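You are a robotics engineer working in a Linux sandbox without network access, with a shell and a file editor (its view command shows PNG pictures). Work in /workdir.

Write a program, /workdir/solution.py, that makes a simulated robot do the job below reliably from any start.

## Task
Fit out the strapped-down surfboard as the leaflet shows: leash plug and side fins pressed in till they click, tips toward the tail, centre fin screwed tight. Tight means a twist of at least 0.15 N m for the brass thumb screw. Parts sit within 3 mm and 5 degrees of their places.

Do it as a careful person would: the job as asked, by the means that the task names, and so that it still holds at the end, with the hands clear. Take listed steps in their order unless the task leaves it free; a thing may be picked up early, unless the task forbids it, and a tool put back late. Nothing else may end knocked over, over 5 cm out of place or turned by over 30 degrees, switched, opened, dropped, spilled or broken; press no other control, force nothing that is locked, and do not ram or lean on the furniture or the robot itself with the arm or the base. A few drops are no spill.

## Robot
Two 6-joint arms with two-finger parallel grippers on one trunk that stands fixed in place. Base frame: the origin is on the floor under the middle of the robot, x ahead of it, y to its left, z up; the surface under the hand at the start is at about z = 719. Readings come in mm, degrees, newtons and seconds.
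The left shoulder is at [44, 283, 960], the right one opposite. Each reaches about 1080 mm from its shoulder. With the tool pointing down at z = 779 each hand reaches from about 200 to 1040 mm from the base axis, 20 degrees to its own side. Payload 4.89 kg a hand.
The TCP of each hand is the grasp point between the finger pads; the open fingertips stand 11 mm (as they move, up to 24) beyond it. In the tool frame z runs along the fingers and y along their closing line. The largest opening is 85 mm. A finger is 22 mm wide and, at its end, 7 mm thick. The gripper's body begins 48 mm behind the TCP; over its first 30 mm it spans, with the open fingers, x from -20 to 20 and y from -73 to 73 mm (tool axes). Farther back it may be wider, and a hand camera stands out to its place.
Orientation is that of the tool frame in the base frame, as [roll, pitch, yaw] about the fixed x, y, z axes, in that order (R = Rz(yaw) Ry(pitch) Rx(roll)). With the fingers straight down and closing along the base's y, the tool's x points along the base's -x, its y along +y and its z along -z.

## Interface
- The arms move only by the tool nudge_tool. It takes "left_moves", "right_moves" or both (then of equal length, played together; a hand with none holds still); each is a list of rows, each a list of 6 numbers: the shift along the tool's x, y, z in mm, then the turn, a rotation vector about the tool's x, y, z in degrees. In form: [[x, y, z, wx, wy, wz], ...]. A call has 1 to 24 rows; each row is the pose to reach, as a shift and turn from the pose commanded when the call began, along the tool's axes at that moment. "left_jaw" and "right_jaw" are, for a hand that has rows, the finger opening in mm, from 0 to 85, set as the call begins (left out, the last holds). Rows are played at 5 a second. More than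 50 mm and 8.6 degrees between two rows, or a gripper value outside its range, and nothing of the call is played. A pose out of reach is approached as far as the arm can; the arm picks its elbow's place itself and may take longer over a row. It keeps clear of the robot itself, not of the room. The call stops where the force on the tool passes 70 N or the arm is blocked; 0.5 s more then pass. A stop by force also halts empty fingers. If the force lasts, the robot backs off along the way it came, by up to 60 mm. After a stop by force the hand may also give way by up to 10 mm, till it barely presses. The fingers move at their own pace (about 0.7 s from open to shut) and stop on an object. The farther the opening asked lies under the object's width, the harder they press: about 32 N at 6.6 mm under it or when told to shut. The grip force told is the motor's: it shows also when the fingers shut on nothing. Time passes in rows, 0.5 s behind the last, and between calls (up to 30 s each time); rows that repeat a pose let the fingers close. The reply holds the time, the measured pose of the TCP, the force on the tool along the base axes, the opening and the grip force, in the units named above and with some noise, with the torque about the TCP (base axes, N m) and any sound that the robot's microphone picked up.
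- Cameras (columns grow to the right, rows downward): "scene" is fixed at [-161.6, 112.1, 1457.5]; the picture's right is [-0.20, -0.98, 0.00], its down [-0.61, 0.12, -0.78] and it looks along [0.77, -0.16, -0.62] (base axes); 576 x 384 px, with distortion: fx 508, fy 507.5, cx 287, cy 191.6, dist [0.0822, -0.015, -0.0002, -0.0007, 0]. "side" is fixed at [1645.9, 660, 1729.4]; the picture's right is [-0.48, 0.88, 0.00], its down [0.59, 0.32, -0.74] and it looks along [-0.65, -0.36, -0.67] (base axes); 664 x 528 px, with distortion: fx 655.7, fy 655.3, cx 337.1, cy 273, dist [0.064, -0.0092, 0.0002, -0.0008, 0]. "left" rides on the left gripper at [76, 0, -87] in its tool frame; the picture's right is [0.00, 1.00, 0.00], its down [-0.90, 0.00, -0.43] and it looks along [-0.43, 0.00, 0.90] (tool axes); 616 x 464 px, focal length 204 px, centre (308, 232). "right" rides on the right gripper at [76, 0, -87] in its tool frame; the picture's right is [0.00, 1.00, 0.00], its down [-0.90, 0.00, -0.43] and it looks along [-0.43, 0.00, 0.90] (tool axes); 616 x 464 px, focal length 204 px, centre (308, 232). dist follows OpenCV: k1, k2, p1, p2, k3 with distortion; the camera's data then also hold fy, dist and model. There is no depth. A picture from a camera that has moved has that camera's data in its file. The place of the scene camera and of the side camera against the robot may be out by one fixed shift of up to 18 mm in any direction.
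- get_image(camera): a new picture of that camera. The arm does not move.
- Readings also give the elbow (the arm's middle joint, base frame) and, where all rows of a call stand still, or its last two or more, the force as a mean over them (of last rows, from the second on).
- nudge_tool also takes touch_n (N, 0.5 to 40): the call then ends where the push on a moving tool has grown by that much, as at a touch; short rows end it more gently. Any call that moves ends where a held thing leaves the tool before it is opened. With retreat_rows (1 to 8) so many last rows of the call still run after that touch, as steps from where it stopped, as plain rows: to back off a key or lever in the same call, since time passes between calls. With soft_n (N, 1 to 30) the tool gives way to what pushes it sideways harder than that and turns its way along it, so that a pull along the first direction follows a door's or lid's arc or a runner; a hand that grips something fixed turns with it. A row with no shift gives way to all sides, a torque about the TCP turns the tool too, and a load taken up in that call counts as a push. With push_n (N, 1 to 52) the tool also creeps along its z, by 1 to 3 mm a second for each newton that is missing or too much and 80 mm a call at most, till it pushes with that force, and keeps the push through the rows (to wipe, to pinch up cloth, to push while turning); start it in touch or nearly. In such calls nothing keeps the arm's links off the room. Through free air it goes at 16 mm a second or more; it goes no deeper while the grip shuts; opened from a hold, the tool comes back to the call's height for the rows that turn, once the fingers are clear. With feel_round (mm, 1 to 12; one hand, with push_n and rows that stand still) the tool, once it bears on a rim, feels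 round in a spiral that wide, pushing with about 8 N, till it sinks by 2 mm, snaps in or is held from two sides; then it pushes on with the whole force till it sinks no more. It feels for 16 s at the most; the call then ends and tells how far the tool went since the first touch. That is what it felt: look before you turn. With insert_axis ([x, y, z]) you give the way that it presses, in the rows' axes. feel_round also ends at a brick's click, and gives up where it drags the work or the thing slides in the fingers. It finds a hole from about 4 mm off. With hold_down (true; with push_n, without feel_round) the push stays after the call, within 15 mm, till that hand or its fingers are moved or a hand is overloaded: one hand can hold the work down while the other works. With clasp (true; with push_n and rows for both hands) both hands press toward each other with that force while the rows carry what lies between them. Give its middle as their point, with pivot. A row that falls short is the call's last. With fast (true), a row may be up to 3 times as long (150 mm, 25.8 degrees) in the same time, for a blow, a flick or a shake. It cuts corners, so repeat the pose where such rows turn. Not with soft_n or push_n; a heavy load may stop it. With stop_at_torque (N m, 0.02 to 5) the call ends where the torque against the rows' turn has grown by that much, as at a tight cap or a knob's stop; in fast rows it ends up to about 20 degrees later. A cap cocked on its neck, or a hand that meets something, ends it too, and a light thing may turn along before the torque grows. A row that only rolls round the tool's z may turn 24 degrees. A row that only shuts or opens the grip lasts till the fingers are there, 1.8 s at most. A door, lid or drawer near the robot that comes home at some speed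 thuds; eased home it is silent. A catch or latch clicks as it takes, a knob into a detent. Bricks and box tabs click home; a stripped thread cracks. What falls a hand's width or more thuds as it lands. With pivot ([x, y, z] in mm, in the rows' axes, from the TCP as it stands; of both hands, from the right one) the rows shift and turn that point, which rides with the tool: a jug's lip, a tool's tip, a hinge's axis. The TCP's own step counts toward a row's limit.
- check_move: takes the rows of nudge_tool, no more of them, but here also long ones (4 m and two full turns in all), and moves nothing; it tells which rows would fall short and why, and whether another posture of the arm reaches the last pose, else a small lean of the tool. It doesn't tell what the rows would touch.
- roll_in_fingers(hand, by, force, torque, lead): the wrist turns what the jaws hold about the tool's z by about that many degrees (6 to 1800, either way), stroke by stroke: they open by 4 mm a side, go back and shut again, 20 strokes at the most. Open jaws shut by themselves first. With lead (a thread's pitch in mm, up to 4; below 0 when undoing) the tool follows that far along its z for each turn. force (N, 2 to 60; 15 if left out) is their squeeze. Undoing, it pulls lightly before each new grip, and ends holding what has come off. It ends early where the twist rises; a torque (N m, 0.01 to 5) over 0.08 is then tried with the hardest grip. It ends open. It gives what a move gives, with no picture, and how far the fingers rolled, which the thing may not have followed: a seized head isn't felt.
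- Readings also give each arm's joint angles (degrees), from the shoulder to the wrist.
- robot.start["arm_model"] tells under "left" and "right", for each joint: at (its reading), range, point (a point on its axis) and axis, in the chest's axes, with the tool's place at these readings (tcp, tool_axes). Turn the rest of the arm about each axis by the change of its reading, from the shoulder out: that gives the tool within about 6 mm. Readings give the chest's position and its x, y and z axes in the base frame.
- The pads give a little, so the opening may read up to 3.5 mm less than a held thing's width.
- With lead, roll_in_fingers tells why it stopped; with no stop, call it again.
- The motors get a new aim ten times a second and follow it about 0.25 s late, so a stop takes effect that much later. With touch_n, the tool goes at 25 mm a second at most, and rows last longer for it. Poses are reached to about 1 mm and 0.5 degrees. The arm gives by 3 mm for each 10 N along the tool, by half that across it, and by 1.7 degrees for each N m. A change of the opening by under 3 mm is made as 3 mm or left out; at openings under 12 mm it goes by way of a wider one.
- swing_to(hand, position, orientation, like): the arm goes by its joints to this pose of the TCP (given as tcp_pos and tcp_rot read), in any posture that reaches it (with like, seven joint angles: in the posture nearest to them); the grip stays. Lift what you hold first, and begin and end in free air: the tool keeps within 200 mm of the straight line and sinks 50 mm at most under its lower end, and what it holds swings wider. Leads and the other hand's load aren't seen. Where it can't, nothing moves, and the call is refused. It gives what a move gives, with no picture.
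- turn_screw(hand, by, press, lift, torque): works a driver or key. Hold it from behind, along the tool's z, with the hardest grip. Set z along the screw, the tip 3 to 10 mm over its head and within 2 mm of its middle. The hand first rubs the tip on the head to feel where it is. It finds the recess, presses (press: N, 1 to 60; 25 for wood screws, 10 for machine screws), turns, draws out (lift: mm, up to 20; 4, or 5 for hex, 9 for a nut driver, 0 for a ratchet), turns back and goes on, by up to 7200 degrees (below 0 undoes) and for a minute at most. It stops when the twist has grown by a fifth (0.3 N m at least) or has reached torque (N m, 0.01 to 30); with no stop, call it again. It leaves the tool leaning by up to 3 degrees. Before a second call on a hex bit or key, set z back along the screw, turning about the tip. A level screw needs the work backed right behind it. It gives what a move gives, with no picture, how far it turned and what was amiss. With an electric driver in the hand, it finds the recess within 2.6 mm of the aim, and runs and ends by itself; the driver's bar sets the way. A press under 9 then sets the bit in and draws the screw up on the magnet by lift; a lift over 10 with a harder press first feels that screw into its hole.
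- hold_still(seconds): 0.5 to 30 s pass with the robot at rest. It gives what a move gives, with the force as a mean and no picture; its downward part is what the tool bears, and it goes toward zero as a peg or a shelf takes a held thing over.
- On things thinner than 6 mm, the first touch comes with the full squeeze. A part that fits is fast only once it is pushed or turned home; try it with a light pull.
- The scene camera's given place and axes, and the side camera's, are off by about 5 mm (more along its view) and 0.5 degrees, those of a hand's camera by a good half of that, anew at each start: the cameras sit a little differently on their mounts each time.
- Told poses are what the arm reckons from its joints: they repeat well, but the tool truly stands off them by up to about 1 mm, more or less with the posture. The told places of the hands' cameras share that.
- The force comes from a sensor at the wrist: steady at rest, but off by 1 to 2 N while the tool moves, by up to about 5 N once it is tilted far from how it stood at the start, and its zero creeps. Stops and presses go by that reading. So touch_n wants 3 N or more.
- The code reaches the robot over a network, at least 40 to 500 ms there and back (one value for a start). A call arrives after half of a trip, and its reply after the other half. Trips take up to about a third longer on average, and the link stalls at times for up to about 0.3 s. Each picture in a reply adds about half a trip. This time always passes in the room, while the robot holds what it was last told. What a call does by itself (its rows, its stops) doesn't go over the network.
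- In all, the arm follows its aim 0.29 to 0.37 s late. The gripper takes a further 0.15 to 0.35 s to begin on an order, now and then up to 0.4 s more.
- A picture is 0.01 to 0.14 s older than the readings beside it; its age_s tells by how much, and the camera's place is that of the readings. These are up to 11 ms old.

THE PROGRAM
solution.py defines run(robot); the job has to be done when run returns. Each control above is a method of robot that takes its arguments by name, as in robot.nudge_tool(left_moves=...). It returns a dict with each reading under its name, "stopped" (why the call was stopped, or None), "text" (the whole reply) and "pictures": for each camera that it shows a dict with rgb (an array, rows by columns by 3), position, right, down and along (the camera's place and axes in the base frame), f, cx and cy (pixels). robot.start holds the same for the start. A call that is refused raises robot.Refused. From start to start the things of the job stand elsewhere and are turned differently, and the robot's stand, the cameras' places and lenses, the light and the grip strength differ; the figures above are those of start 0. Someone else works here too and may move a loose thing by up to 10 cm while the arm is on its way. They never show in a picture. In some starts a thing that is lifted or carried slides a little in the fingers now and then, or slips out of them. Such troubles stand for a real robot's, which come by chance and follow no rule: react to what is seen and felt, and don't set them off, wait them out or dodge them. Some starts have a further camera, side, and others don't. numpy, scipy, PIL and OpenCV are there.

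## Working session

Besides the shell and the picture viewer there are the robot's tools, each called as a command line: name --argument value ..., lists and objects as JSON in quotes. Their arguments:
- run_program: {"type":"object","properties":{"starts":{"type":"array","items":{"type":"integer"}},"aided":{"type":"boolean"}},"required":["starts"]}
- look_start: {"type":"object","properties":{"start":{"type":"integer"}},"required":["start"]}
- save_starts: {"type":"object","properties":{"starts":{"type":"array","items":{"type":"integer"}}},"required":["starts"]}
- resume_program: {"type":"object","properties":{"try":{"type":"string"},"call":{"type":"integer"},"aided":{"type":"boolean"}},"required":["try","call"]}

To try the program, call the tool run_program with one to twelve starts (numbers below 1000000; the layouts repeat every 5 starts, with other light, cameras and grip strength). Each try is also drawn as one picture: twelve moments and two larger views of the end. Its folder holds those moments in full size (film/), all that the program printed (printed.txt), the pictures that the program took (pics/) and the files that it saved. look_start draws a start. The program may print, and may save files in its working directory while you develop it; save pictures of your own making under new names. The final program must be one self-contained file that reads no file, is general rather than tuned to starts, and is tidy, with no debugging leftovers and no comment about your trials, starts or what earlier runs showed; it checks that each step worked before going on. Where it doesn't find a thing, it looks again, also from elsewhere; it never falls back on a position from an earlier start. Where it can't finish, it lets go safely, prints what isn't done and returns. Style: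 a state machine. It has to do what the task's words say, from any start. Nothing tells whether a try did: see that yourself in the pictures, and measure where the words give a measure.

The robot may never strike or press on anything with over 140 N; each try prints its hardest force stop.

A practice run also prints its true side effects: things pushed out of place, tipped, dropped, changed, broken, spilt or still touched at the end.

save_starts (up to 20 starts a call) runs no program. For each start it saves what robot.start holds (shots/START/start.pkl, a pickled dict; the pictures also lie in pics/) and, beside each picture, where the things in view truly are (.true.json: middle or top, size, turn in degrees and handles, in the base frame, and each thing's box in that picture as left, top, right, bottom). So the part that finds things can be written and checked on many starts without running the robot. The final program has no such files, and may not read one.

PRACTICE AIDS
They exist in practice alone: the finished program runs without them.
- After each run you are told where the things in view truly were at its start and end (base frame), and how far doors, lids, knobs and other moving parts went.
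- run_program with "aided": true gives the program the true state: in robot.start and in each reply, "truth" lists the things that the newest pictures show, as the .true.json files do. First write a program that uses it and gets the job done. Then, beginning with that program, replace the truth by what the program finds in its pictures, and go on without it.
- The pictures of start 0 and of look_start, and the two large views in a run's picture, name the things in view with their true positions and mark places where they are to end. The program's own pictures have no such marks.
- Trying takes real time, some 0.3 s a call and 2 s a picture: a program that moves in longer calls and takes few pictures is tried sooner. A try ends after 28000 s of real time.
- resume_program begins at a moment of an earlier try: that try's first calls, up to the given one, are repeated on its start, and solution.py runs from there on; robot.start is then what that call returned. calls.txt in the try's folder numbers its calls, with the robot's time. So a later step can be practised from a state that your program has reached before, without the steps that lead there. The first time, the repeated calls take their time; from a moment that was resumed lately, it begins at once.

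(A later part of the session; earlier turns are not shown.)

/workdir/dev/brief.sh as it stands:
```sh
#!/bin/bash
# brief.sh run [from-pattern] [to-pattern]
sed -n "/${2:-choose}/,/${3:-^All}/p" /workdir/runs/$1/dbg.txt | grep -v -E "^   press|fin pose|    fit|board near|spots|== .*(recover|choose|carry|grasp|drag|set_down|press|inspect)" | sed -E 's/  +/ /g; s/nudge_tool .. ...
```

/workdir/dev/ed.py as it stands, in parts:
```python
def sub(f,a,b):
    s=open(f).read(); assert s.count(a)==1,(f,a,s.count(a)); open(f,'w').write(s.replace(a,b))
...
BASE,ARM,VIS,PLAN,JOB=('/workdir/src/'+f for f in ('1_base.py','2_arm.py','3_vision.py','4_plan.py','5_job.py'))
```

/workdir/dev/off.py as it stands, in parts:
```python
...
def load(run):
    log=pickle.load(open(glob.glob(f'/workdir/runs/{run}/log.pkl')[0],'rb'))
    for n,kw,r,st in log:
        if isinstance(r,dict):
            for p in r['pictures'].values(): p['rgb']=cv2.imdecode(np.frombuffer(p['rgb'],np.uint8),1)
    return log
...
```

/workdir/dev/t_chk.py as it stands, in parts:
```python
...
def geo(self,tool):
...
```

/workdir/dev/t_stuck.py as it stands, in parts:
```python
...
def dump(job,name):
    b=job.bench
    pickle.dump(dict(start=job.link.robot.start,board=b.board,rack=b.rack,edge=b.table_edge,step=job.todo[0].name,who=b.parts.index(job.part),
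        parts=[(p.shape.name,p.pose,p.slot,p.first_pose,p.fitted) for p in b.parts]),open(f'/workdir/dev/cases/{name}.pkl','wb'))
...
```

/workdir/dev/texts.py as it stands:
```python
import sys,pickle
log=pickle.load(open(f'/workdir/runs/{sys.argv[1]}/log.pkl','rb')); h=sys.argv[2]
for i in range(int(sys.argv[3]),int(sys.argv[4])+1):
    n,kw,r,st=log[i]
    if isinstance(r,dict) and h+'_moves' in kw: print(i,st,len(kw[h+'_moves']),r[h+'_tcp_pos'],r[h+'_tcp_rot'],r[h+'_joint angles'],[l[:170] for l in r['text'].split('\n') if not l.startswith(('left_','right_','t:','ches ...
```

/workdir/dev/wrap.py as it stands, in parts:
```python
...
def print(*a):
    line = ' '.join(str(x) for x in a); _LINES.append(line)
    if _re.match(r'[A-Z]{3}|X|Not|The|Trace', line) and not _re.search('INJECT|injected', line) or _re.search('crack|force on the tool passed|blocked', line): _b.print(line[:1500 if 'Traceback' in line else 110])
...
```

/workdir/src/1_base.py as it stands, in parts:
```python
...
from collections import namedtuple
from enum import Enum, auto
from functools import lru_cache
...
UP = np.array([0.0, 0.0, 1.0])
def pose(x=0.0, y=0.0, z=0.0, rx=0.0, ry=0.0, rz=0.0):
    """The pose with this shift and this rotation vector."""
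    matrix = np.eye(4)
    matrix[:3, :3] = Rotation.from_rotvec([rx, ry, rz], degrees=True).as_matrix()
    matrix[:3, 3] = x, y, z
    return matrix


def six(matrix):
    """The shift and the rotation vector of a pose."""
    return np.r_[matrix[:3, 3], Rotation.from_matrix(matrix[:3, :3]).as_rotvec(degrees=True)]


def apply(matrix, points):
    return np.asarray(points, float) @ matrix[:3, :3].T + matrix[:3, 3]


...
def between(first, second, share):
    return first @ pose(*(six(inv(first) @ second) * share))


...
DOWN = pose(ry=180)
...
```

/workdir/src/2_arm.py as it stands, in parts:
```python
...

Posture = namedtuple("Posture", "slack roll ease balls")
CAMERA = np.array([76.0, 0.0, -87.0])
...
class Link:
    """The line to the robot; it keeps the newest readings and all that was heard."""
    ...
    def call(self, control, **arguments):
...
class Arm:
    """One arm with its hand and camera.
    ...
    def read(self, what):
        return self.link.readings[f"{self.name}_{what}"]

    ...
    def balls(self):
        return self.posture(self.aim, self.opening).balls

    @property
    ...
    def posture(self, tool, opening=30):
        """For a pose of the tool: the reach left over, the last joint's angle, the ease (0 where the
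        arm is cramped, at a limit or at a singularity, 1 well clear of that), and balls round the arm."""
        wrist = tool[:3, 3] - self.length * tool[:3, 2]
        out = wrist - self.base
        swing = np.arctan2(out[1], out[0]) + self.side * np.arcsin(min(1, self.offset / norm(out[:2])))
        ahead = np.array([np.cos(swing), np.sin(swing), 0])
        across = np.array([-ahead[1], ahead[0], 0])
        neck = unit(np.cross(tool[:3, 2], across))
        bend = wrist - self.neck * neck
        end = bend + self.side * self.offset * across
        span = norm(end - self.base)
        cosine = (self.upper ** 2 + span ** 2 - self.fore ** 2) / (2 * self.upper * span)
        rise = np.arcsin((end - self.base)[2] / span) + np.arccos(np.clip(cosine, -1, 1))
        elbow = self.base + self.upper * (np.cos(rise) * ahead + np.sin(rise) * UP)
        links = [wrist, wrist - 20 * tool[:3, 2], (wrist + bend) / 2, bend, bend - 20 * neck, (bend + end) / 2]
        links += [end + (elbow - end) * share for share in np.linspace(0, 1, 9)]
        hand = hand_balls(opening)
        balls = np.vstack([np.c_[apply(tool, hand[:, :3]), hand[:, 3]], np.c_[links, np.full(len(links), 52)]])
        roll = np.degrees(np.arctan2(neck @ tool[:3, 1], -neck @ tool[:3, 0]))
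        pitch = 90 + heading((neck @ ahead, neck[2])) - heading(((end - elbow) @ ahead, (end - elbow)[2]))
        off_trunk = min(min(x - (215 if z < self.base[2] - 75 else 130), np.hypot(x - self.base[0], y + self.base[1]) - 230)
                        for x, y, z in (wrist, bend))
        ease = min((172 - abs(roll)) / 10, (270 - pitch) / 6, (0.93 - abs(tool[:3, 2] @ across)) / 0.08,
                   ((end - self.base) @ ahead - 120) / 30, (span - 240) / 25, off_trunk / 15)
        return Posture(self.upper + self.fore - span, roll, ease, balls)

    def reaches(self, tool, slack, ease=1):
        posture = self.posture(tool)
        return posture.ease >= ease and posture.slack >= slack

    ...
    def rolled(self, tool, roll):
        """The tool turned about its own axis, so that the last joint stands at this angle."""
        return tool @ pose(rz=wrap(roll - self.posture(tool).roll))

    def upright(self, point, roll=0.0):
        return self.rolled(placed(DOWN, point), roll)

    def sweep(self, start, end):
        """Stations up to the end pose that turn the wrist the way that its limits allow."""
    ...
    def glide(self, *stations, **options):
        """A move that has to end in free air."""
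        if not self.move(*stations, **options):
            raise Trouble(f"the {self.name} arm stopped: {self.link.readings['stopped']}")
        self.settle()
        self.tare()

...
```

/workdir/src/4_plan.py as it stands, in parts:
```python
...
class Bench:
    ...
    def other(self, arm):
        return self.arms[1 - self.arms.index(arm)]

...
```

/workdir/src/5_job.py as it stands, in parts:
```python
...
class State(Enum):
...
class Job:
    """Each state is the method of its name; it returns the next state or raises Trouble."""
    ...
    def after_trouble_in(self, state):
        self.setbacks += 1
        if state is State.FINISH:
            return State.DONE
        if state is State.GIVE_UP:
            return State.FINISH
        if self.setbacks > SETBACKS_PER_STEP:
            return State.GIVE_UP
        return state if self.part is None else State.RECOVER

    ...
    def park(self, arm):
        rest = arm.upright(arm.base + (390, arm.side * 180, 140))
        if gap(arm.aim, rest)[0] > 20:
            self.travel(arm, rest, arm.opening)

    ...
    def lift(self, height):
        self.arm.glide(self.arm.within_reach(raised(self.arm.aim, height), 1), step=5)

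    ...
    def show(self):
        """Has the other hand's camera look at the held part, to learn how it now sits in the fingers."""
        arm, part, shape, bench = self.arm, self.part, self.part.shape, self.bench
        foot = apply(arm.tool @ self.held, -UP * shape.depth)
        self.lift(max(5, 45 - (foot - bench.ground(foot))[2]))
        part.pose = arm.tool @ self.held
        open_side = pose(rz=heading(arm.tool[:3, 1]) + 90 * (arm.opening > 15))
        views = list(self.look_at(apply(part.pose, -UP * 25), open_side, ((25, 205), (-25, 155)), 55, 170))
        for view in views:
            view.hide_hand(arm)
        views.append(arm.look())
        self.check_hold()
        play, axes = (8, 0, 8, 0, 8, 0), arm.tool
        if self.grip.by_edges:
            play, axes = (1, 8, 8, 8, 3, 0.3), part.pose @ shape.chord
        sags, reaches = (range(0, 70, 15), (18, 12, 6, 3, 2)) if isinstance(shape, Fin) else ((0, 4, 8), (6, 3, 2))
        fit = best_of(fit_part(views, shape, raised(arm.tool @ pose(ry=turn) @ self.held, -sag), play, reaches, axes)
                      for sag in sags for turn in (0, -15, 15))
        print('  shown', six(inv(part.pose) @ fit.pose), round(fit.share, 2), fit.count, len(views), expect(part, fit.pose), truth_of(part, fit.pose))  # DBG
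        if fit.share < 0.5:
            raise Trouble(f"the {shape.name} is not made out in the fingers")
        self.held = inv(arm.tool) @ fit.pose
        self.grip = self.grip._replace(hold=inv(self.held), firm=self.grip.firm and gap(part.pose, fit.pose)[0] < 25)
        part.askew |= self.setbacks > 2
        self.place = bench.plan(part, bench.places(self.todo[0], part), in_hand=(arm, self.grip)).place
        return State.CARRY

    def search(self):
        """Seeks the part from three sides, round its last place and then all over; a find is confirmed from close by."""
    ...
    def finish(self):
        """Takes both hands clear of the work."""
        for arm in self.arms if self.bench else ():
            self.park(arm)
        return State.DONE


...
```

```bash
cd /workdir && cat dev/ed.py dev/build.sh dev/b2.sh; cat dev/inject.py dev/i_round.py dev/i_fins.py dev/i_all.py; python3 dev/texts.py 039_start101 right 343 350 | cut -c1-400
```

```text
def sub(f,a,b):
    s=open(f).read(); assert s.count(a)==1,(f,a,s.count(a)); open(f,'w').write(s.replace(a,b))
def cut(f,a,b,new):
    s=open(f).read(); i=s.index(a); j=s.index(b,i) if b else len(s); open(f,'w').write(s[:i]+new+s[j:])
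BASE,ARM,VIS,PLAN,JOB=('/workdir/src/'+f for f in ('1_base.py','2_arm.py','3_vision.py','4_plan.py','5_job.py'))
#!/bin/bash
# build.sh [final | extra files]
cd /workdir
if [ "$1" = final ]; then cat src/*.py | grep -v '# DBG$' > solution.py; else cat src/*.py "$@" dev/wrap.py > solution.py; fi
python3 -c "
import ast;ast.parse(open('solution.py').read());exec(open('solution.py').read(),{})" && wc -l solution.py
#!/bin/bash
/workdir/dev/brief.sh "$@" | grep -v "^ aim\|^ found\|== \|^ located\|: touch$\|heard" | cut -c1-140


# ---- development: lets parts fall on the way, to practise the recovery
_bring, _calibrate = Job.bring, Job.study_rack
def _study(self):
    r = _calibrate(self)
    self.rng = np.random.default_rng(int(abs(sum(self.link.robot.start['left_tcp_pos'])) * 10) + SALT)
    self.todo = [s for s in self.todo if s.name in KEEP]
    self.dropped = []
    return r
def bring(self, tool):
    name = self.todo[0].name
    if DROP.count(name) > self.dropped.count(name) and self.place.final:
        self.dropped.append(name); self.setbacks = self.rounds = 0
        arm = self.arm
        self.park(self.bench.other(arm))
        rows = rows_through([arm.aim] + self.way_to(arm, arm.within_reach(tool, 2), arm.opening, self.part, self.held), 30)
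        length = np.cumsum([0] + [gap(a, b)[0] for a, b in zip(rows, rows[1:])])
        k = max(1, int(np.searchsorted(length, self.rng.uniform(*WHERE) * length[-1])))
        arm.glide(*rows[:k], step=31)
        print('INJECT', name, apply(inv(self.bench.board), arm.aim[:3, 3]).round())
        arm.move(*rows[k:k + 3], step=31, jaw=85)
        raise Trouble('injected')
    _bring(self, tool)
def give_up(self):
    print('SKIP', self.todo[0].name)
    if self.held is not None: self.let_go()
    self.part.fitted, self.part.suspects, self.setbacks, self.rounds, self.shunned = True, [], 0, 0, []
    return State.FINISH
Job.bring, Job.study_rack, Job.give_up = bring, _study, give_up
SETBACKS_PER_STEP = 4
SALT = 0
WHERE = (0.15, 0.9)
KEEP = DROP = ("leash plug", "centre fin", "thumb screw")
SALT = 2
WHERE = (0.15, 0.9)
KEEP = DROP = ("centre fin", "far front fin", "near front fin", "far rear fin", "near rear fin")
SALT = 1
WHERE = (0.03, 0.95)
DROP = ("centre fin", "far front fin", "near front fin", "far rear fin", "near rear fin")
KEEP = DROP + ("leash plug", "thumb screw")
347 show 24 [513.3, 29.2, 1100.2] [169.7, 3.2, 136.7] [32.9, 12.6, 0.0, 85.5, 108.9, 90.6, 75.8] []
348 show 19 [539.3, 287.4, 1100.1] [164.5, 1.2, 123.0] [48.3, 44.9, 0.0, 38.3, 97.8, 95.2, 104.5] ['right hand out of reach, approached as far as the arm can: row 10 (row 10: the arm would meet the other arm; short by 15.0 mm and 1.0 degrees)']
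```

```bash
cd /workdir && cat dev/off.py; python3 dev/texts.py 039_start101 left 340 356 | cut -c1-300; cat > /tmp/t1.py <<'E'
import sys,pickle; sys.path.insert(0,'/workdir/dev')
from off import *
E
sed -n 1,30p dev/texts.py
```

```text
import sys,pickle,json,time,types,glob
for f in sorted(glob.glob('/workdir/src/*.py')): exec(compile(open(f).read(),f,'exec'))
np.set_printoptions(precision=2,suppress=True,linewidth=170)
def save(f,im): cv2.imwrite(f,np.ascontiguousarray(np.clip(im,0,255).astype(np.uint8)[...,::-1]))
def overlay(view,pts,scale=2,crop=None,col=(0,255,0)):
    px=view.project(pts); im=view.rgb.copy(); im[view.hidden>0]=im[view.hidden>0]*0.7+(0,0,40)
    x0=y0=0
    if crop:
        c=np.median(px,axis=0).astype(int); x0=int(np.clip(c[0]-crop,0,im.shape[1]-2*crop)); y0=int(np.clip(c[1]-crop,0,im.shape[0]-2*crop)); im=im[y0:y0+2*crop,x0:x0+2*crop]
    im=np.ascontiguousarray(np.clip(cv2.resize(im,None,fx=scale,fy=scale,interpolation=cv2.INTER_CUBIC),0,255).astype(np.uint8))
    for p in (px-(x0,y0)+0.5)*scale-0.5:
        if abs(p).max()<1e4: cv2.circle(im,(int(round(p[0])),int(round(p[1]))),1,col,-1)
    return im
def tile(ims,cols):
    h=max(i.shape[0] for i in ims); w=max(i.shape[1] for i in ims)
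    ims=[np.pad(i,((0,h-i.shape[0]),(0,w-i.shape[1]),(0,0))) for i in ims]
    while len(ims)%cols: ims.append(ims[0]*0)
    return np.vstack([np.hstack(ims[i:i+cols]) for i in range(0,len(ims),cols)])
def old_views(run,mount=(0.3,-3.7,-1.2,0,-0.39,0)):
    s=pickle.load(open('/workdir/shots/0/start.pkl','rb')); link=Link(types.SimpleNamespace(start=s)); arms={n:Arm(link,n) for n in('left','right')}
    arms['left'].mount=pose(*mount); arms['left'].calibrated=True
    V=[]
    for d in pickle.load(open(f'/workdir/runs/{run}_start0/shots.pkl','rb')):
        link.readings=d['reading']; v=View(d,arms[d['hand']]); v.tag=d['tag']; v.truth=d['truth']; v.reading=d['reading']; V.append(v)
    return V,arms
def load(run):
    log=pickle.load(open(glob.glob(f'/workdir/runs/{run}/log.pkl')[0],'rb'))
    for n,kw,r,st in log:
        if isinstance(r,dict):
            for p in r['pictures'].values(): p['rgb']=cv2.imdecode(np.frombuffer(p['rgb'],np.uint8),1)
    return log
class End(BaseException): pass
class Replay:
    class Refused(Exception): pass
    def __init__(s,log,upto=None): s.log=log; s.start=log[0][2]; s.n=0; s.upto=upto or len(log)-1
    def __getattr__(s,name):
        def f(**kw):
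            s.n+=1
            if s.n>s.upto or s.log[s.n][0]!=name: raise End(s.n)
            if isinstance(s.log[s.n][2],str): raise s.Refused(s.log[s.n][2])
            return s.log[s.n][2]
        return f
def views_of(run):
    """all views of a run, with the mounts that it printed"""
    import re
    log=load(run); link=Link(types.SimpleNamespace(start=log[0][2])); arms={n:Arm(link,n) for n in('left','right')}; V={}; boards={}
    for l in open((glob.glob(f'/workdir/runs/{run}/dbg.txt')+[f'/workdir/runs/{run}/printed.txt'])[0]):
        m=re.match(r'(left|right) \[(.*?)\].*\[(.*?)\]',l)
        if m: a=arms[m[1]]; a.mount=pose(*map(float,m[2].split()[:6])); a.calibrated=True; boards[m[1]]=pose(*map(float,m[3].split()))
    k={'left':0,'right':0}
    for i,(n,kw,r,st) in enumerate(log):
        if isinstance(r,str): continue
        if 'left_tcp_pos' in r: link.readings=r
        if n=='get_image':
            c=kw['camera']; v=View(r['pictures'][c],arms.get(c)); v.state=st; v.truth=r.get('truth'); v.name=c; v.n=i; V[i]=v
            if c in k:
                k[c]+=1
                if k[c]==2 and c in boards: v.balance(boards[c]); arms[c].gains=v.gains
    return V,boards,log
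def truth_of(*a): return ''
def expect(*a): return ''
def replay(run,upto=None,quiet=True,stop_at_trouble=0):
    """runs the job on a log; returns the job and the traceback frames' locals at the n-th trouble"""
    import io,contextlib
    log=load(run); job=Job(Replay(log,upto)); state=State.SURVEY; k=0; frames={}
    with contextlib.redirect_stdout(io.StringIO() if quiet else sys.stdout):
        while state is not State.DONE:
            try: state=getattr(job,state.name.lower())()
            except (Trouble,End) as e:
                k+=1
                if isinstance(e,End) or k==stop_at_trouble:
                    tb=e.__traceback__
                    while tb: frames[tb.tb_frame.f_code.co_name]=dict(tb.tb_frame.f_locals); tb=tb.tb_next
                    break
                state=job.after_trouble_in(state)
    return job,frames
def why(b,arm,goal,opening,part=None,held=None):
    start=arm.aim; print('start',six(start),'goal',six(goal))
    st=[start]+arm.sweep(start,goal)
    for t in [start]+rows_through(st,60):
        p=arm.posture(t); print('  ',t[:3,3],t[:3,2],'slack %.0f roll %.0f'%(p.slack,p.roll),p.easy,'room %.0f'%b.room(arm,[t],opening,part,held))
340 carry 24 [844.3, 572.9, 919.0] [180.0, 30.0, 58.1] [-25.5, 70.4, 0.0, 9.4, 53.8, 74.4, -151.0] []
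341 carry 12 [765.4, 513.5, 930.2] [-180.0, 30.0, 58.2] [-24.0, 46.2, 0.0, 54.2, 74.9, 73.7, -149.6] []
342 carry 7 [765.7, 513.6, 910.2] [-180.0, 30.0, 58.2] [-24.0, 47.0, 0.0, 55.9, 77.3, 73.7, -149.6] []
344 enter 13 [765.7, 513.4, 899.1] [-180.0, 29.9, 58.2] [-24.0, 47.3, 0.0, 57.0, 78.8, 73.7, -149.5] ["stopped in row 8 (left hand): the force on the tool changed by as much as was asked; the commanded pose now lies on the row's line, as far along as the tool got"]
346 show 10 [765.4, 513.4, 934.7] [-180.0, 30.0, 58.2] [-24.0, 46.1, 0.0, 53.8, 74.3, 73.7, -149.6] []
350 show 4 [764.9, 513.7, 939.5] [-180.0, 30.0, 58.2] [-24.1, 45.9, 0.0, 53.4, 73.8, 73.7, -149.6] []
352 give_up 7 [764.9, 513.7, 939.5] [-180.0, 30.0, 58.2] [-24.1, 45.9, 0.0, 53.4, 73.8, 73.7, -149.6] []
353 give_up 6 [764.9, 513.7, 939.5] [-180.0, 30.0, 58.2] [-24.1, 45.9, 0.0, 53.4, 73.8, 73.7, -149.6] ['left hand out of reach, approached as far as the arm can: row 1 (row 1: the arm would meet the other arm; short by 11.0 mm and 0.0 degrees)']
354 finish 24 [764.7, 513.5, 1067.1] [180.0, 29.9, 58.2] [-24.0, 45.8, 0.0, 34.9, 55.2, 73.7, -149.6] ['left hand out of reach, approached as far as the arm can: row 5 (row 5: the arm would meet the other arm; short by 33.0 mm and 0.0 degrees)']
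355 finish 10 [764.7, 513.5, 1066.7] [180.0, 30.0, 58.2] [-24.1, 45.8, 0.0, 34.9, 55.2, 73.7, -149.6] ['left hand out of reach, approached as far as the arm can: row 1 (row 1: the arm would meet the other arm; short by 13.0 mm and 7.0 degrees)']
import sys,pickle
log=pickle.load(open(f'/workdir/runs/{sys.argv[1]}/log.pkl','rb')); h=sys.argv[2]
for i in range(int(sys.argv[3]),int(sys.argv[4])+1):
    n,kw,r,st=log[i]
    if isinstance(r,dict) and h+'_moves' in kw: print(i,st,len(kw[h+'_moves']),r[h+'_tcp_pos'],r[h+'_tcp_rot'],r[h+'_joint angles'],[l[:170] for l in r['text'].split('\n') if not l.startswith(('left_','right_','t:','chest')) and 'allow a turn' not in l])Traceback (most recent call last):
  File "/workdir/dev/texts.py", line 4, in <module>
    n,kw,r,st=log[i]
              ~~~^^^
IndexError: list index out of range
```

```bash
cd /workdir && cat > /tmp/t1.py <<'E'
exec(open('/workdir/dev/off.py').read())
log=pickle.load(open('/workdir/runs/039_start101/log.pkl','rb'))
link=Link(types.SimpleNamespace(start=log[0][2])); L,R=Arm(link,'left'),Arm(link,'right')
print(log[0][2]['arm_model']['left'])
for i in (347,348,350,353,354,355):
    link.readings=log[i][2]
    a,b=L.posture(L.tool,30).balls,R.posture(R.tool,85).balls
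    d=norm(a[:,None,:3]-b[:,:3],axis=2)-a[:,None,3]-b[:,3]
    k=np.unravel_index(d.argmin(),d.shape); print(i,d.min().round(1),k,len(a),a[k[0]],b[k[1]],link.readings['left_elbow'],link.readings['right_elbow'],a[-1],b[-1])
    print(b[-15:]) if i==348 else 0
    print(a[-15:]) if i==348 else 0
E
OMP_NUM_THREADS=1 python3 /tmp/t1.py; cat dev/t_chk.py
```

```text
{'at': [7.9, -0.11, 0.0, 105.08, 104.97, 89.97, 7.9], 'range': [[-170.0, 170.0], [-95.0, 112.0], [0.0, 0.0], [2.0, 164.0], [-66.0, 273.0], [-170.0, 170.0], [-175.0, 175.0]], 'point': [[60.0, 420.0, 0.0], [41.0, 283.3, 0.0], [41.0, 283.3, 0.0], [58.3, 413.2, 425.0], [433.4, 361.1, 323.7], [415.9, 235.3, 323.7], [514.9, 221.5, 223.7]], 'axis': [[0.0, 0.0, -1.0], [0.1374, 0.9905, 0.0], [0.0, 0.0, 0.0], [0.1374, 0.9905, 0.0], [-0.1374, -0.9905, 0.0], [0.9905, -0.1374, 0.0], [0.0, 0.0006, 1.0]], 'slides': [False, False, False, False, False, False, False], 'tcp': [514.9, 221.4, 81.7], 'tool_axes': [[-1.0, -0.0001, 0.0], [-0.0001, 1.0, -0.0006], [0.0, -0.0006, -1.0]]}
347 404.1 (np.int64(39), np.int64(18)) 40 [ 339.49  544.58 1254.79   52.  ] [ 456.1    88.77 1196.1    18.  ] [343.1, 538.0, 1255.1] [134.0, -363.9, 1375.1] [ 339.49  544.58 1254.79   52.  ] [ 138.14 -369.62 1374.54   52.  ]
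348 174.0 (np.int64(38), np.int64(18)) 40 [ 383.59  564.34 1246.31   52.  ] [ 492.04  351.01 1198.78   18.  ] [342.0, 538.0, 1255.1] [253.9, -191.0, 1260.8] [ 339.51  544.67 1254.73   52.  ] [ 259.55 -195.8  1260.65   52.  ]
[[ 482.38  256.26 1333.32   52.  ]
 [ 477.68  253.69 1352.59   52.  ]
 [ 450.23  220.13 1320.65   52.  ]
 [ 418.08  183.99 1307.97   52.  ]
 [ 405.22  169.53 1302.91   52.  ]
 [ 468.14  139.45 1307.97   52.  ]
 [ 518.2    94.91 1307.97   52.  ]
 [ 485.87   58.57 1302.06   52.  ]
 [ 453.54   22.23 1296.14   52.  ]
 [ 421.21  -14.11 1290.23   52.  ]
 [ 388.88  -50.45 1284.31   52.  ]
 [ 356.55  -86.79 1278.4    52.  ]
 [ 324.22 -123.13 1272.48   52.  ]
 [ 291.88 -159.46 1266.57   52.  ]
 [ 259.55 -195.8  1260.65   52.  ]]
[[ 829.16  616.44 1144.29   52.  ]
 [ 834.43  624.94 1161.61   52.  ]
 [ 787.98  598.06 1165.84   52.  ]
 [ 746.8   579.67 1187.39   52.  ]
 [ 730.32  572.32 1196.01   52.  ]
 [ 719.48  640.88 1187.39   52.  ]
 [ 692.16  702.08 1187.39   52.  ]
 [ 648.08  682.4  1195.8    52.  ]
 [ 604.    662.73 1204.22   52.  ]
 [ 559.92  643.05 1212.64   52.  ]
 [ 515.84  623.37 1221.06   52.  ]
 [ 471.76  603.7  1229.48   52.  ]
 [ 427.68  584.02 1237.89   52.  ]
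 [ 383.59  564.34 1246.31   52.  ]
 [ 339.51  544.67 1254.73   52.  ]]
350 174.5 (np.int64(38), np.int64(18)) 40 [ 382.62  564.05 1247.9    52.  ] [ 492.04  351.01 1198.88   18.  ] [341.0, 538.1, 1256.1] [253.9, -191.0, 1261.2] [ 338.47  544.33 1255.85   52.  ] [ 259.56 -195.79 1260.64   52.  ]
353 172.4 (np.int64(38), np.int64(18)) 40 [ 382.62  564.05 1247.9    52.  ] [ 492.04  353.41 1198.68   18.  ] [340.8, 537.9, 1255.9] [255.0, -188.9, 1259.2] [ 338.47  544.33 1255.85   52.  ] [ 260.65 -193.65 1258.29   52.  ]
354 176.2 (np.int64(38), np.int64(18)) 40 [ 382.1   563.67 1264.43   52.  ] [ 491.94  353.31 1198.78   18.  ] [340.8, 537.9, 1255.9] [255.0, -188.9, 1259.2] [ 337.94  543.96 1256.51   52.  ] [ 260.56 -193.75 1258.44   52.  ]
355 176.2 (np.int64(38), np.int64(18)) 40 [ 382.35  563.88 1264.09   52.  ] [ 492.04  353.41 1198.68   18.  ] [340.8, 537.9, 1255.9] [255.0, -188.9, 1259.2] [ 338.2   544.16 1256.19   52.  ] [ 260.65 -193.65 1258.29   52.  ]
exec(open('/workdir/dev/t_plan.py').read().split("if __name__")[0])
import re,collections
b=world(0); A={a.name:a for a in b.arms}; out=pickle.load(open('/workdir/runs/036_start0/chk.pkl','rb'))
def geo(self,tool):
        wrist = tool[:3, 3] - self.length * tool[:3, 2]
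        out = wrist - self.base
        swing = np.arctan2(out[1], out[0]) + self.side * np.arcsin(min(1, self.offset / norm(out[:2])))
        ahead = np.array([np.cos(swing), np.sin(swing), 0])
        across = np.cross(UP, ahead)
        neck = unit(np.cross(tool[:3, 2], across))
        bend = wrist - self.neck * neck
        end = bend + self.side * self.offset * across
        span = norm(end - self.base)
        cosine = (self.upper ** 2 + span ** 2 - self.fore ** 2) / (2 * self.upper * span)
        rise = np.arcsin((end - self.base)[2] / span) + np.arccos(np.clip(cosine, -1, 1))
        elbow = self.base + self.upper * (np.cos(rise) * ahead + np.sin(rise) * UP)
        f=unit(end-elbow); j5=np.degrees(np.arctan2(f@ahead,f[2]))%360+np.degrees(np.arctan2(neck[2],neck@ahead))
        return dict(swing=-self.side*np.degrees(swing),j5=j5,end=end,bend=bend,wrist=wrist,span=span,ah=(end-self.base)@ahead,elbow=elbow)
if __name__=='__main__':
  a=A['left']; print(a.upper,a.fore,a.offset,a.neck,a.length, geo(a,pose(429.1, -78.0, 849.2,*Rotation.from_euler('xyz',[136.2, 60.0, 104.4],degrees=True).as_rotvec(degrees=True))))
  C=collections.Counter(); L=[]
  for n,st,t in out:
    a=A[n]; m=re.search(r'\(row (\d+): ([^;]*); short by ([\d.]+) mm and ([\d.]+)',t); why=m and m[2][:30]; e=min(a.posture(s).ease for s in st)
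    if min(a.posture(s).slack for s in st)<0: continue
    C[why,e>=1]+=1
    if m and e>=1: g=geo(a,st[int(m[1])-1]); L.append((why,n[0],int(m[1])-len(st),m[3],m[4],round(g['swing']),round(g['j5']),g['end'].round(),g['wrist'].round(),round(g['span']),round(g['ah'])))
  print(C)
  for l in sorted(L,key=lambda l:(l[0],float(l[3]))): print(*l)
```

```bash
cd /workdir && ls dev; cat dev/wrap.py | head -70; ls runs/036_start0
```

```text
b2.sh
brief.sh
build.sh
calls.py
cases
e1.py
e2.py
e3.py
e4.py
e5.py
ed.py
grab_finds.py
i_all.py
i_fins.py
i_plug.py
i_round.py
i_screw.py
inject.py
lib0.py
mont.py
off.py
sim_drop.py
t1.py
t2.py
t3.py
t4.py
t5.py
t6.py
t_case.py
t_chk.py
t_cover.py
t_drop.py
t_drops.py
t_exp.py
t_find.py
t_plan.py
t_round.py
t_route.py
t_screw.py
t_shape.py
t_start.py
t_std.py
t_stuck.py
t_why.py
texts.py
vis0.py
wrap.py
x0.pkl
x1.py
x_chk.py
x_edge.py
x_flat.py
x_tip.py


# ======================= development wrapper (not part of the final program)
import pickle as _pk, traceback as _tb, re as _re
np.set_printoptions(precision=2, suppress=True, linewidth=200)
_run = run
class _Rec:
    def __init__(s, robot):
        s._r = robot; s.start = robot.start; s.Refused = robot.Refused; s.log = []; s.truth = robot.start.get('truth'); s.n = 0
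        s._keep('start', {}, robot.start)
    def _keep(s, name, kw, r):
        d = dict(r)
        d['pictures'] = {k: {**p, 'rgb': cv2.imencode('.png', np.asarray(p['rgb']))[1].tobytes()} for k, p in r.get('pictures', {}).items()}
        s.log.append((name, kw, d, _STATE[0]))
    def __getattr__(s, name):
        def f(**kw):
            s.n += 1
            try:
                r = getattr(s._r, name)(**kw)
            except s.Refused as e:
                s.log.append((name, kw, str(e), _STATE[0])); raise
            s._keep(name, kw, r)
            if name == 'get_image' and r.get('truth'): s.truth = r['truth']
            x = [l for l in r['text'].split('\n') if _re.match('heard|stopped', l)]
            if x: print('      #%d' % s.n, name, [l[:150] for l in x])
            return r
        return f
_STATE = ['']
REC = [None]
def truth_of(part, near=None):
    T = [t for t in (REC[0].truth or []) if part.shape.name in t['name']]
    if near is not None and T: T = [min(T, key=lambda t: norm(np.array(t['centre']) - apply(near, part.shape.hull).mean(0)))]
    return ' '.join('T%s y%d t%d f%d' % (np.array(t['centre'], int), t['yaw'], t['tilt'], t['foot_top_z'][0]) for t in T)
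def expect(part, where):
    h = part.shape.hull
    return 'E%s y%.1f t%.1f f%.1f' % (apply(where, (h.max(0) + h.min(0)) / 2).round(1), heading(where[:3, 0]), tilt(where), apply(where, h)[:, 2].min())
import builtins as _b
_LINES = []
def print(*a):
    line = ' '.join(str(x) for x in a); _LINES.append(line)
    if _re.match(r'[A-Z]{3}|X|Not|The|Trace', line) and not _re.search('INJECT|injected', line) or _re.search('crack|force on the tool passed|blocked', line): _b.print(line[:1500 if 'Traceback' in line else 110])
def _wrap_state(name):
    f = getattr(Job, name)
    def g(self):
        _STATE[0] = name
        if name not in QUIET: print('== #%d t=%.0f %s' % (REC[0].n, self.link.readings['t'], name))
        return f(self)
    setattr(Job, name, g)
QUIET = ()
for _s in State:
    if hasattr(Job, _s.name.lower()): _wrap_state(_s.name.lower())
def run(robot):
    REC[0] = rec = _Rec(robot)
    try:
        _run(rec)
    except Exception:
        print(_tb.format_exc())
    finally:
        open('dbg.txt', 'w').write('\n'.join(_LINES) + '\n')
        _b.print('snaps', sum('snap' in l for l in _LINES), 'tight', sum('rose to the torque' in l and '#' in l for l in _LINES))
        _pk.dump(rec.log, open('log.pkl', 'wb'))
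calls.txt
chk.pkl
dbg.txt
film
film.png
log.pkl
pics
printed.txt
solution.py
```

```bash
cd /workdir && cat dev/x_chk.py; cat > dev/x_chk2.py <<'E'

def _run_chk(self):
    import pickle
    rng = np.random.default_rng(3); out = []
    for k in range(10):
        hold, free = self.arms[::1 if k % 2 == 0 else -1]
        for arm in self.arms: arm.glide(*arm.sweep(arm.aim, arm.upright(arm.base + (390, arm.side * 180, 140))))
        while True:
            t = hold.rolled(pose(rng.uniform(500, 800), hold.side * rng.uniform(-100, 520), rng.uniform(1050, 1100), *rng.uniform(-25, 25, 2)) @ DOWN, rng.uniform(-90, 90))
            if hold.reaches(t, 10): break
        hold.glide(*hold.sweep(hold.aim, t))
        n = 0
        while n < 60:
            c = hold.balls[rng.integers(20, 40), :3]
            t = free.rolled(pose(*(c + rng.uniform(-200, 200, 3) - (50, 0, 100)), *rng.uniform(-25, 25, 2)) @ DOWN, rng.uniform(-140, 140))
            st = [between(free.aim, t, s) for s in np.linspace(0.3, 1, 24)]
            if not all(free.reaches(s, 10) for s in st): continue
            n += 1
            r = self.link.call('check_move', **{f'{free.name}_moves': [six(inv(free.aim) @ s).tolist() for s in st]})
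            out.append((free.name, hold.aim, st, r['text']))
    pickle.dump(out, open('chk.pkl', 'wb'))
Job.run = _run_chk
E
dev/build.sh dev/x_chk2.py
```

```text
def run(robot):
    link=Link(robot); arms=[Arm(link,n) for n in('left','right')]; rng=np.random.default_rng(0); out=[]
    for arm in arms:
        arm.glide(*arm.sweep(arm.aim,arm.upright(arm.base + (390, arm.side * 180, 140))))
    for arm in arms:
      n=0
      while n<500:
        p=rng.uniform((250,-450,720),(800,600,1000)); T=arm.rolled(pose(*p,rz=rng.uniform(-180,180)*rng.choice((1,.4)))@pose(ry=180-95*rng.uniform()**.5),rng.uniform(-120,120))
        if not arm.reaches(T,2,0): continue
        n+=1; st=arm.sweep(arm.aim,raised(T,150))+[T]
        r=robot.check_move(**{arm.name+'_moves':[six(inv(arm.aim)@s).tolist() for s in st]}); out.append((arm.name,st,r['text']))
    import pickle; pickle.dump(out,open('chk.pkl','wb'))
1999 solution.py
```

run_program --starts '[0]' --aided true

```text
start 0: the program ran to its end; ended at 194 s after 630 calls; force stops 0; side effects: none; picture: runs/040_start0/film.png
truly, at the start (base frame, mm): teal centre fin middle [439.0, -121.0, 798.0], turned -129.0 degrees; orange side fin middle [386.0, -103.0, 787.0], turned -129.0 degrees; orange side fin middle [510.0, -203.0, 787.0], turned -129.0 degrees; yellow side fin middle [346.0, -68.0, 776.0], turned -129.0 degrees; yellow side fin middle [470.0, -168.0, 776.0], turned -129.0 degrees; brass thumb screw middle [415.0, 11.0, 741.0], turned -129.0 degrees; red leash plug middle [465.0, -30.0, 746.0], turned -133.0 degrees; leaflet middle [791.0, -195.0, 852.0], turned -130.0 degrees
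truly, at the end (base frame, mm): teal centre fin middle [439.0, -121.0, 798.0], turned -129.0 degrees; orange side fin middle [386.0, -103.0, 787.0], turned -129.0 degrees; orange side fin middle [510.0, -203.0, 787.0], turned -129.0 degrees; yellow side fin middle [346.0, -68.0, 776.0], turned -129.0 degrees; yellow side fin middle [470.0, -168.0, 776.0], turned -129.0 degrees; brass thumb screw middle [415.0, 11.0, 741.0], turned -129.0 degrees; red leash plug middle [465.0, -30.0, 746.0], turned -133.0 degrees; leaflet middle [791.0, -195.0, 852.0], turned -130.0 degrees
snaps 0 tight 0
```

```bash
cd /workdir && cat > dev/t_chk2.py <<'E'
exec(open('/workdir/dev/t_chk.py').read().split("b=world")[0])
exec('def geo'+open('/workdir/dev/t_chk.py').read().split("def geo")[1].split("if __name__")[0])
log=pickle.load(open('/workdir/runs/040_start0/log.pkl','rb'))
link=Link(types.SimpleNamespace(start=log[0][2])); A={n:Arm(link,n) for n in ('left','right')}
out=pickle.load(open('/workdir/runs/040_start0/chk.pkl','rb'))
def balls(a,t):
    g=geo(a,t); sw=np.radians(-a.side*g['swing']); ac=np.array([-np.sin(sw),np.cos(sw),0])
    up=[a.base+(g['elbow']-a.base)*s-a.side*138*ac for s in np.linspace(0.25,1,6)]
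    return np.vstack([a.posture(t,85).balls[:40],np.c_[up,np.full(6,60)]])
L=[];OK=[]
for n,h,st,t in out:
    a=A[n]; o=A['left' if n=='right' else 'right']; m=re.search(r'\(row (\d+): ([^;]*); short by ([\d.]+) mm and ([\d.]+)',t)
    B=balls(o,h)
    def d(s):
        b=balls(a,s); D=norm(b[:,None,:3]-B[:,:3],axis=2)-b[:,None,3]-B[:,3]; return round(D.min()),*map(int,np.unravel_index(D.argmin(),D.shape))
    if m and 'other' in m[2]:
        if int(m[1])>1: L.append((d(st[int(m[1])-2]),d(st[int(m[1])-1]),m[3]))
    elif not m: OK.append(min(d(s) for s in st))
print(len(L),len(OK))
for l in sorted(L)[::-1][:25]: print(l)
print(np.percentile([l[1][0] for l in L],(0,10,50,90,100)), sorted(OK)[:10])
E
OMP_NUM_THREADS=1 python3 dev/t_chk2.py
```

```text
192 408
((72, 6, 45), (46, 6, 45), '4.0')
((70, 2, 45), (44, 2, 45), '6.0')
((68, 19, 44), (41, 19, 44), '10.0')
((66, 20, 44), (41, 20, 44), '6.0')
((62, 22, 45), (34, 22, 45), '9.0')
((62, 20, 44), (42, 20, 44), '7.0')
((61, 10, 45), (49, 10, 45), '3.0')
((58, 2, 44), (31, 2, 44), '10.0')
((56, 22, 44), (35, 22, 44), '6.0')
((56, 7, 44), (30, 7, 44), '18.0')
((56, 6, 40), (43, 6, 40), '13.0')
((55, 22, 44), (31, 22, 44), '19.0')
((55, 20, 45), (29, 20, 44), '16.0')
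((55, 6, 44), (28, 6, 44), '8.0')
((55, 3, 44), (34, 3, 44), '14.0')
((54, 22, 44), (31, 22, 44), '13.0')
((54, 18, 44), (28, 18, 44), '11.0')
((53, 20, 45), (30, 20, 45), '10.0')
((53, 8, 43), (28, 8, 43), '12.0')
((53, 2, 44), (24, 2, 44), '15.0')
((51, 22, 45), (23, 22, 45), '22.0')
((50, 20, 42), (28, 26, 45), '14.0')
((50, 18, 45), (28, 18, 45), '9.0')
((50, 18, 44), (23, 18, 44), '27.0')
((50, 3, 44), (25, 3, 44), '19.0')
[-56.  -36.  -10.5  28.   49. ] [(-56, 21, 20), (-53, 23, 20), (-48, 21, 3), (-37, 1, 21), (-34, 21, 18), (-30, 22, 1), (-29, 22, 23), (-27, 20, 21), (-25, 23, 19), (-20, 26, 25)]
```

```bash
cd /workdir && cat >> dev/t_chk2.py <<'E'
print('forearm'); 
for l in sorted(l for l in L if 25<=max(l[1][1:])<40)[::-1][:6]: print(l)
print('hands'); 
for l in sorted(l for l in L if max(l[1][1:])<25)[::-1][:6]: print(l)
E
OMP_NUM_THREADS=1 python3 dev/t_chk2.py | tail -14
```

```text
forearm
((22, 22, 29), (-6, 22, 29), '4.0')
((10, 3, 35), (-3, 3, 35), '4.0')
((6, 20, 37), (-11, 23, 37), '22.0')
((6, 14, 29), (-13, 14, 29), '4.0')
((4, 25, 29), (-26, 25, 29), '9.0')
((3, 25, 20), (-22, 26, 20), '6.0')
hands
((10, 2, 24), (-8, 2, 24), '5.0')
((10, 2, 24), (-8, 2, 24), '4.0')
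((9, 24, 19), (-17, 24, 19), '15.0')
((0, 22, 23), (-18, 21, 23), '4.0')
((-3, 18, 24), (-15, 18, 24), '6.0')
((-8, 10, 24), (-27, 10, 24), '28.0')
```

```bash
cd /workdir && cat > /tmp/e.py <<'E'
exec(open('/workdir/dev/ed.py').read())
sub(ARM,'"slack roll ease balls")','"slack roll ease balls upper_arm")')
sub(ARM,'''        return self.posture(self.aim, self.opening).balls
''','''        """What the other arm has to keep out of; the robot gives the upper arm a wide berth."""
        posture = self.posture(self.aim, self.opening)
        return np.vstack([posture.balls, np.insert(np.linspace(*posture.upper_arm, 7), 3, 105, axis=1)])
''')
sub(ARM,'''        return Posture(self.upper + self.fore - span, roll, ease, balls)
''','''        upper_arm = np.array([self.base, elbow]) - 138 * self.side * across
        return Posture(self.upper + self.fore - span, roll, ease, balls, upper_arm)
''')
sub(ARM,'''        off_trunk = min(min(x - (215 if z < self.base[2] - 75 else 130), np.hypot(x - self.base[0], y + self.base[1]) - 230)
                        for x, y, z in (wrist, bend))
''','''        off_trunk = min(x - (215 if z < self.base[2] - 75 else 130) for x, _, z in (wrist, bend))
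        off_shoulder = min(np.hypot(x - self.base[0], y + self.base[1]) - 230 for x, y, _ in (wrist, bend))
''')
sub(ARM,'off_trunk / 15)','off_trunk / 15, off_shoulder / 15)')
sub(ARM,'''        """For a pose of the tool: the reach left over, the last joint's angle, the ease (0 where the
        arm is cramped, at a limit or at a singularity, 1 well clear of that), and balls round the arm."""''',
'''        """For a pose of the tool: the reach left over, the last joint's angle, the ease (0 where the arm is cramped,
        at a limit or at a singularity, 1 well clear of that), balls from hand to elbow, and the upper arm's ends."""''')
sub(JOB,'''        foot = apply(arm.tool @ self.held, -UP * shape.depth)
        self.lift(''','''        self.park(bench.other(arm))
        foot = apply(arm.tool @ self.held, -UP * shape.depth)
        self.lift(''')
sub(JOB,'''        """Takes both hands clear of the work."""
        for arm in self.arms if self.bench else ():
            self.park(arm)
''','''        """Takes both hands clear of the work; one may have to wait for the other."""
        for arm in self.arms * 2 if self.bench else ():
            with suppress(Trouble):
                self.park(arm)
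''')
sub(JOB,'''        if state is State.FINISH:
            return State.DONE
''','')
sub(BASE,'from enum import','from contextlib import suppress\nfrom enum import')
E
python3 /tmp/e.py; dev/b2.sh 039_start101 250 346 | tail -60
```

```text
near front fin left cost 250 g30 lean 90 30 to [-300 -135 1.] final
 shut 4.8 40 [-0.54 1.12 0.35] [0.51 0.31 -0.44 -0.1 -0.02 -0 ]
 expect E[765 512 889] y-121 t0.0 f826 4.8 T[767 515 886] y-122 t0 f822
ENTER: the orange touches too early
SHOW: the right arm fell short by 172 mm
SHOW: the right arm fell short by 166 mm
SKIP near front fin
GIVE_UP: the left arm fell short by 46 mm
FINISH: the left arm fell short by 328 mm
Not done: near front fin, far rear fin, near rear fin
```

```bash
cd /workdir && cat > /tmp/e.py <<'E'
exec(open('/workdir/dev/ed.py').read())
sub(JOB,'''        """Takes both hands clear of the work; one may have to wait for the other."""
        for arm in self.arms * 2 if self.bench else ():
            with suppress(Trouble):
                self.park(arm)
''','''        """Takes both hands clear of the work, the idle one first."""
        if self.bench:
            for arm in sorted(self.arms, key=lambda arm: arm is self.arm):
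                self.park(arm)
''')
sub(JOB,'''        if state is State.GIVE_UP:
''','''        if state is State.FINISH:
            return State.DONE
        if state is State.GIVE_UP:
''')
sub(BASE,'from contextlib import suppress\n','')
E
python3 /tmp/e.py; dev/b2.sh 039_start101 100 330 | tail -70
```

```text
Found orange 0.0 0 [215 -105 -94.] E[520 73 712] y-167 t80 f696 T[515 34 738] y-33 t71 f714
Found orange 0.8 204 [246 -95 -69.] E[516 34 737] y-33 t70 f716 T[515 34 738] y-33 t71 f714
near front fin left cost 1508 g900E lean 19 0 to [-376 -166 3.] 
 shut 39 43 [0.32 0.6 2.49] [-0.39 0.04 -0.74 -0.22 -0.15 -0.1 ]
 in hand [-3.35 -1.85 -3.46 0.32 -1.93 -0.38] 0.67
 expect E[750 632 826] y-140 t90 f826 34 T[753 632 826] y-141 t89 f821
Found orange 0.55 80 [-373 -124 -1.] E[815 580 804] y-139 t83 f797 T[815 580 808] y-141 t91 f804
near front fin left cost 994 g340D lean 39 45 to [-376 -166 3.] 
Found orange 0.84 249 [-372 -123 3.] E[816 578 809] y-140 t90 f809 T[816 579 808] y-141 t91 f804
near front fin left cost 933 g300D lean 5 5 to [-376 -166 3.] 
 dragged 7 [1.43 -1.61 5.71] 70
Found orange 0.75 217 [-381 -211 3.] E[745 632 809] y-138 t90 f809 T[746 632 808] y-139 t91 f803
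near front fin left cost 250 g30 lean 90 30 to [-300 -135 1.] final
 shut 4.8 40 [-0.54 1.12 0.35] [0.51 0.31 -0.44 -0.1 -0.02 -0 ]
 expect E[765 512 889] y-121 t0.0 f826 4.8 T[767 515 886] y-122 t0 f822
ENTER: the orange touches too early
SHOW: the right arm fell short by 172 mm
SHOW: the right arm fell short by 166 mm
SKIP near front fin
GIVE_UP: the left arm fell short by 46 mm
FINISH: the left arm fell short by 328 mm
Not done: near front fin, far rear fin, near rear fin
```

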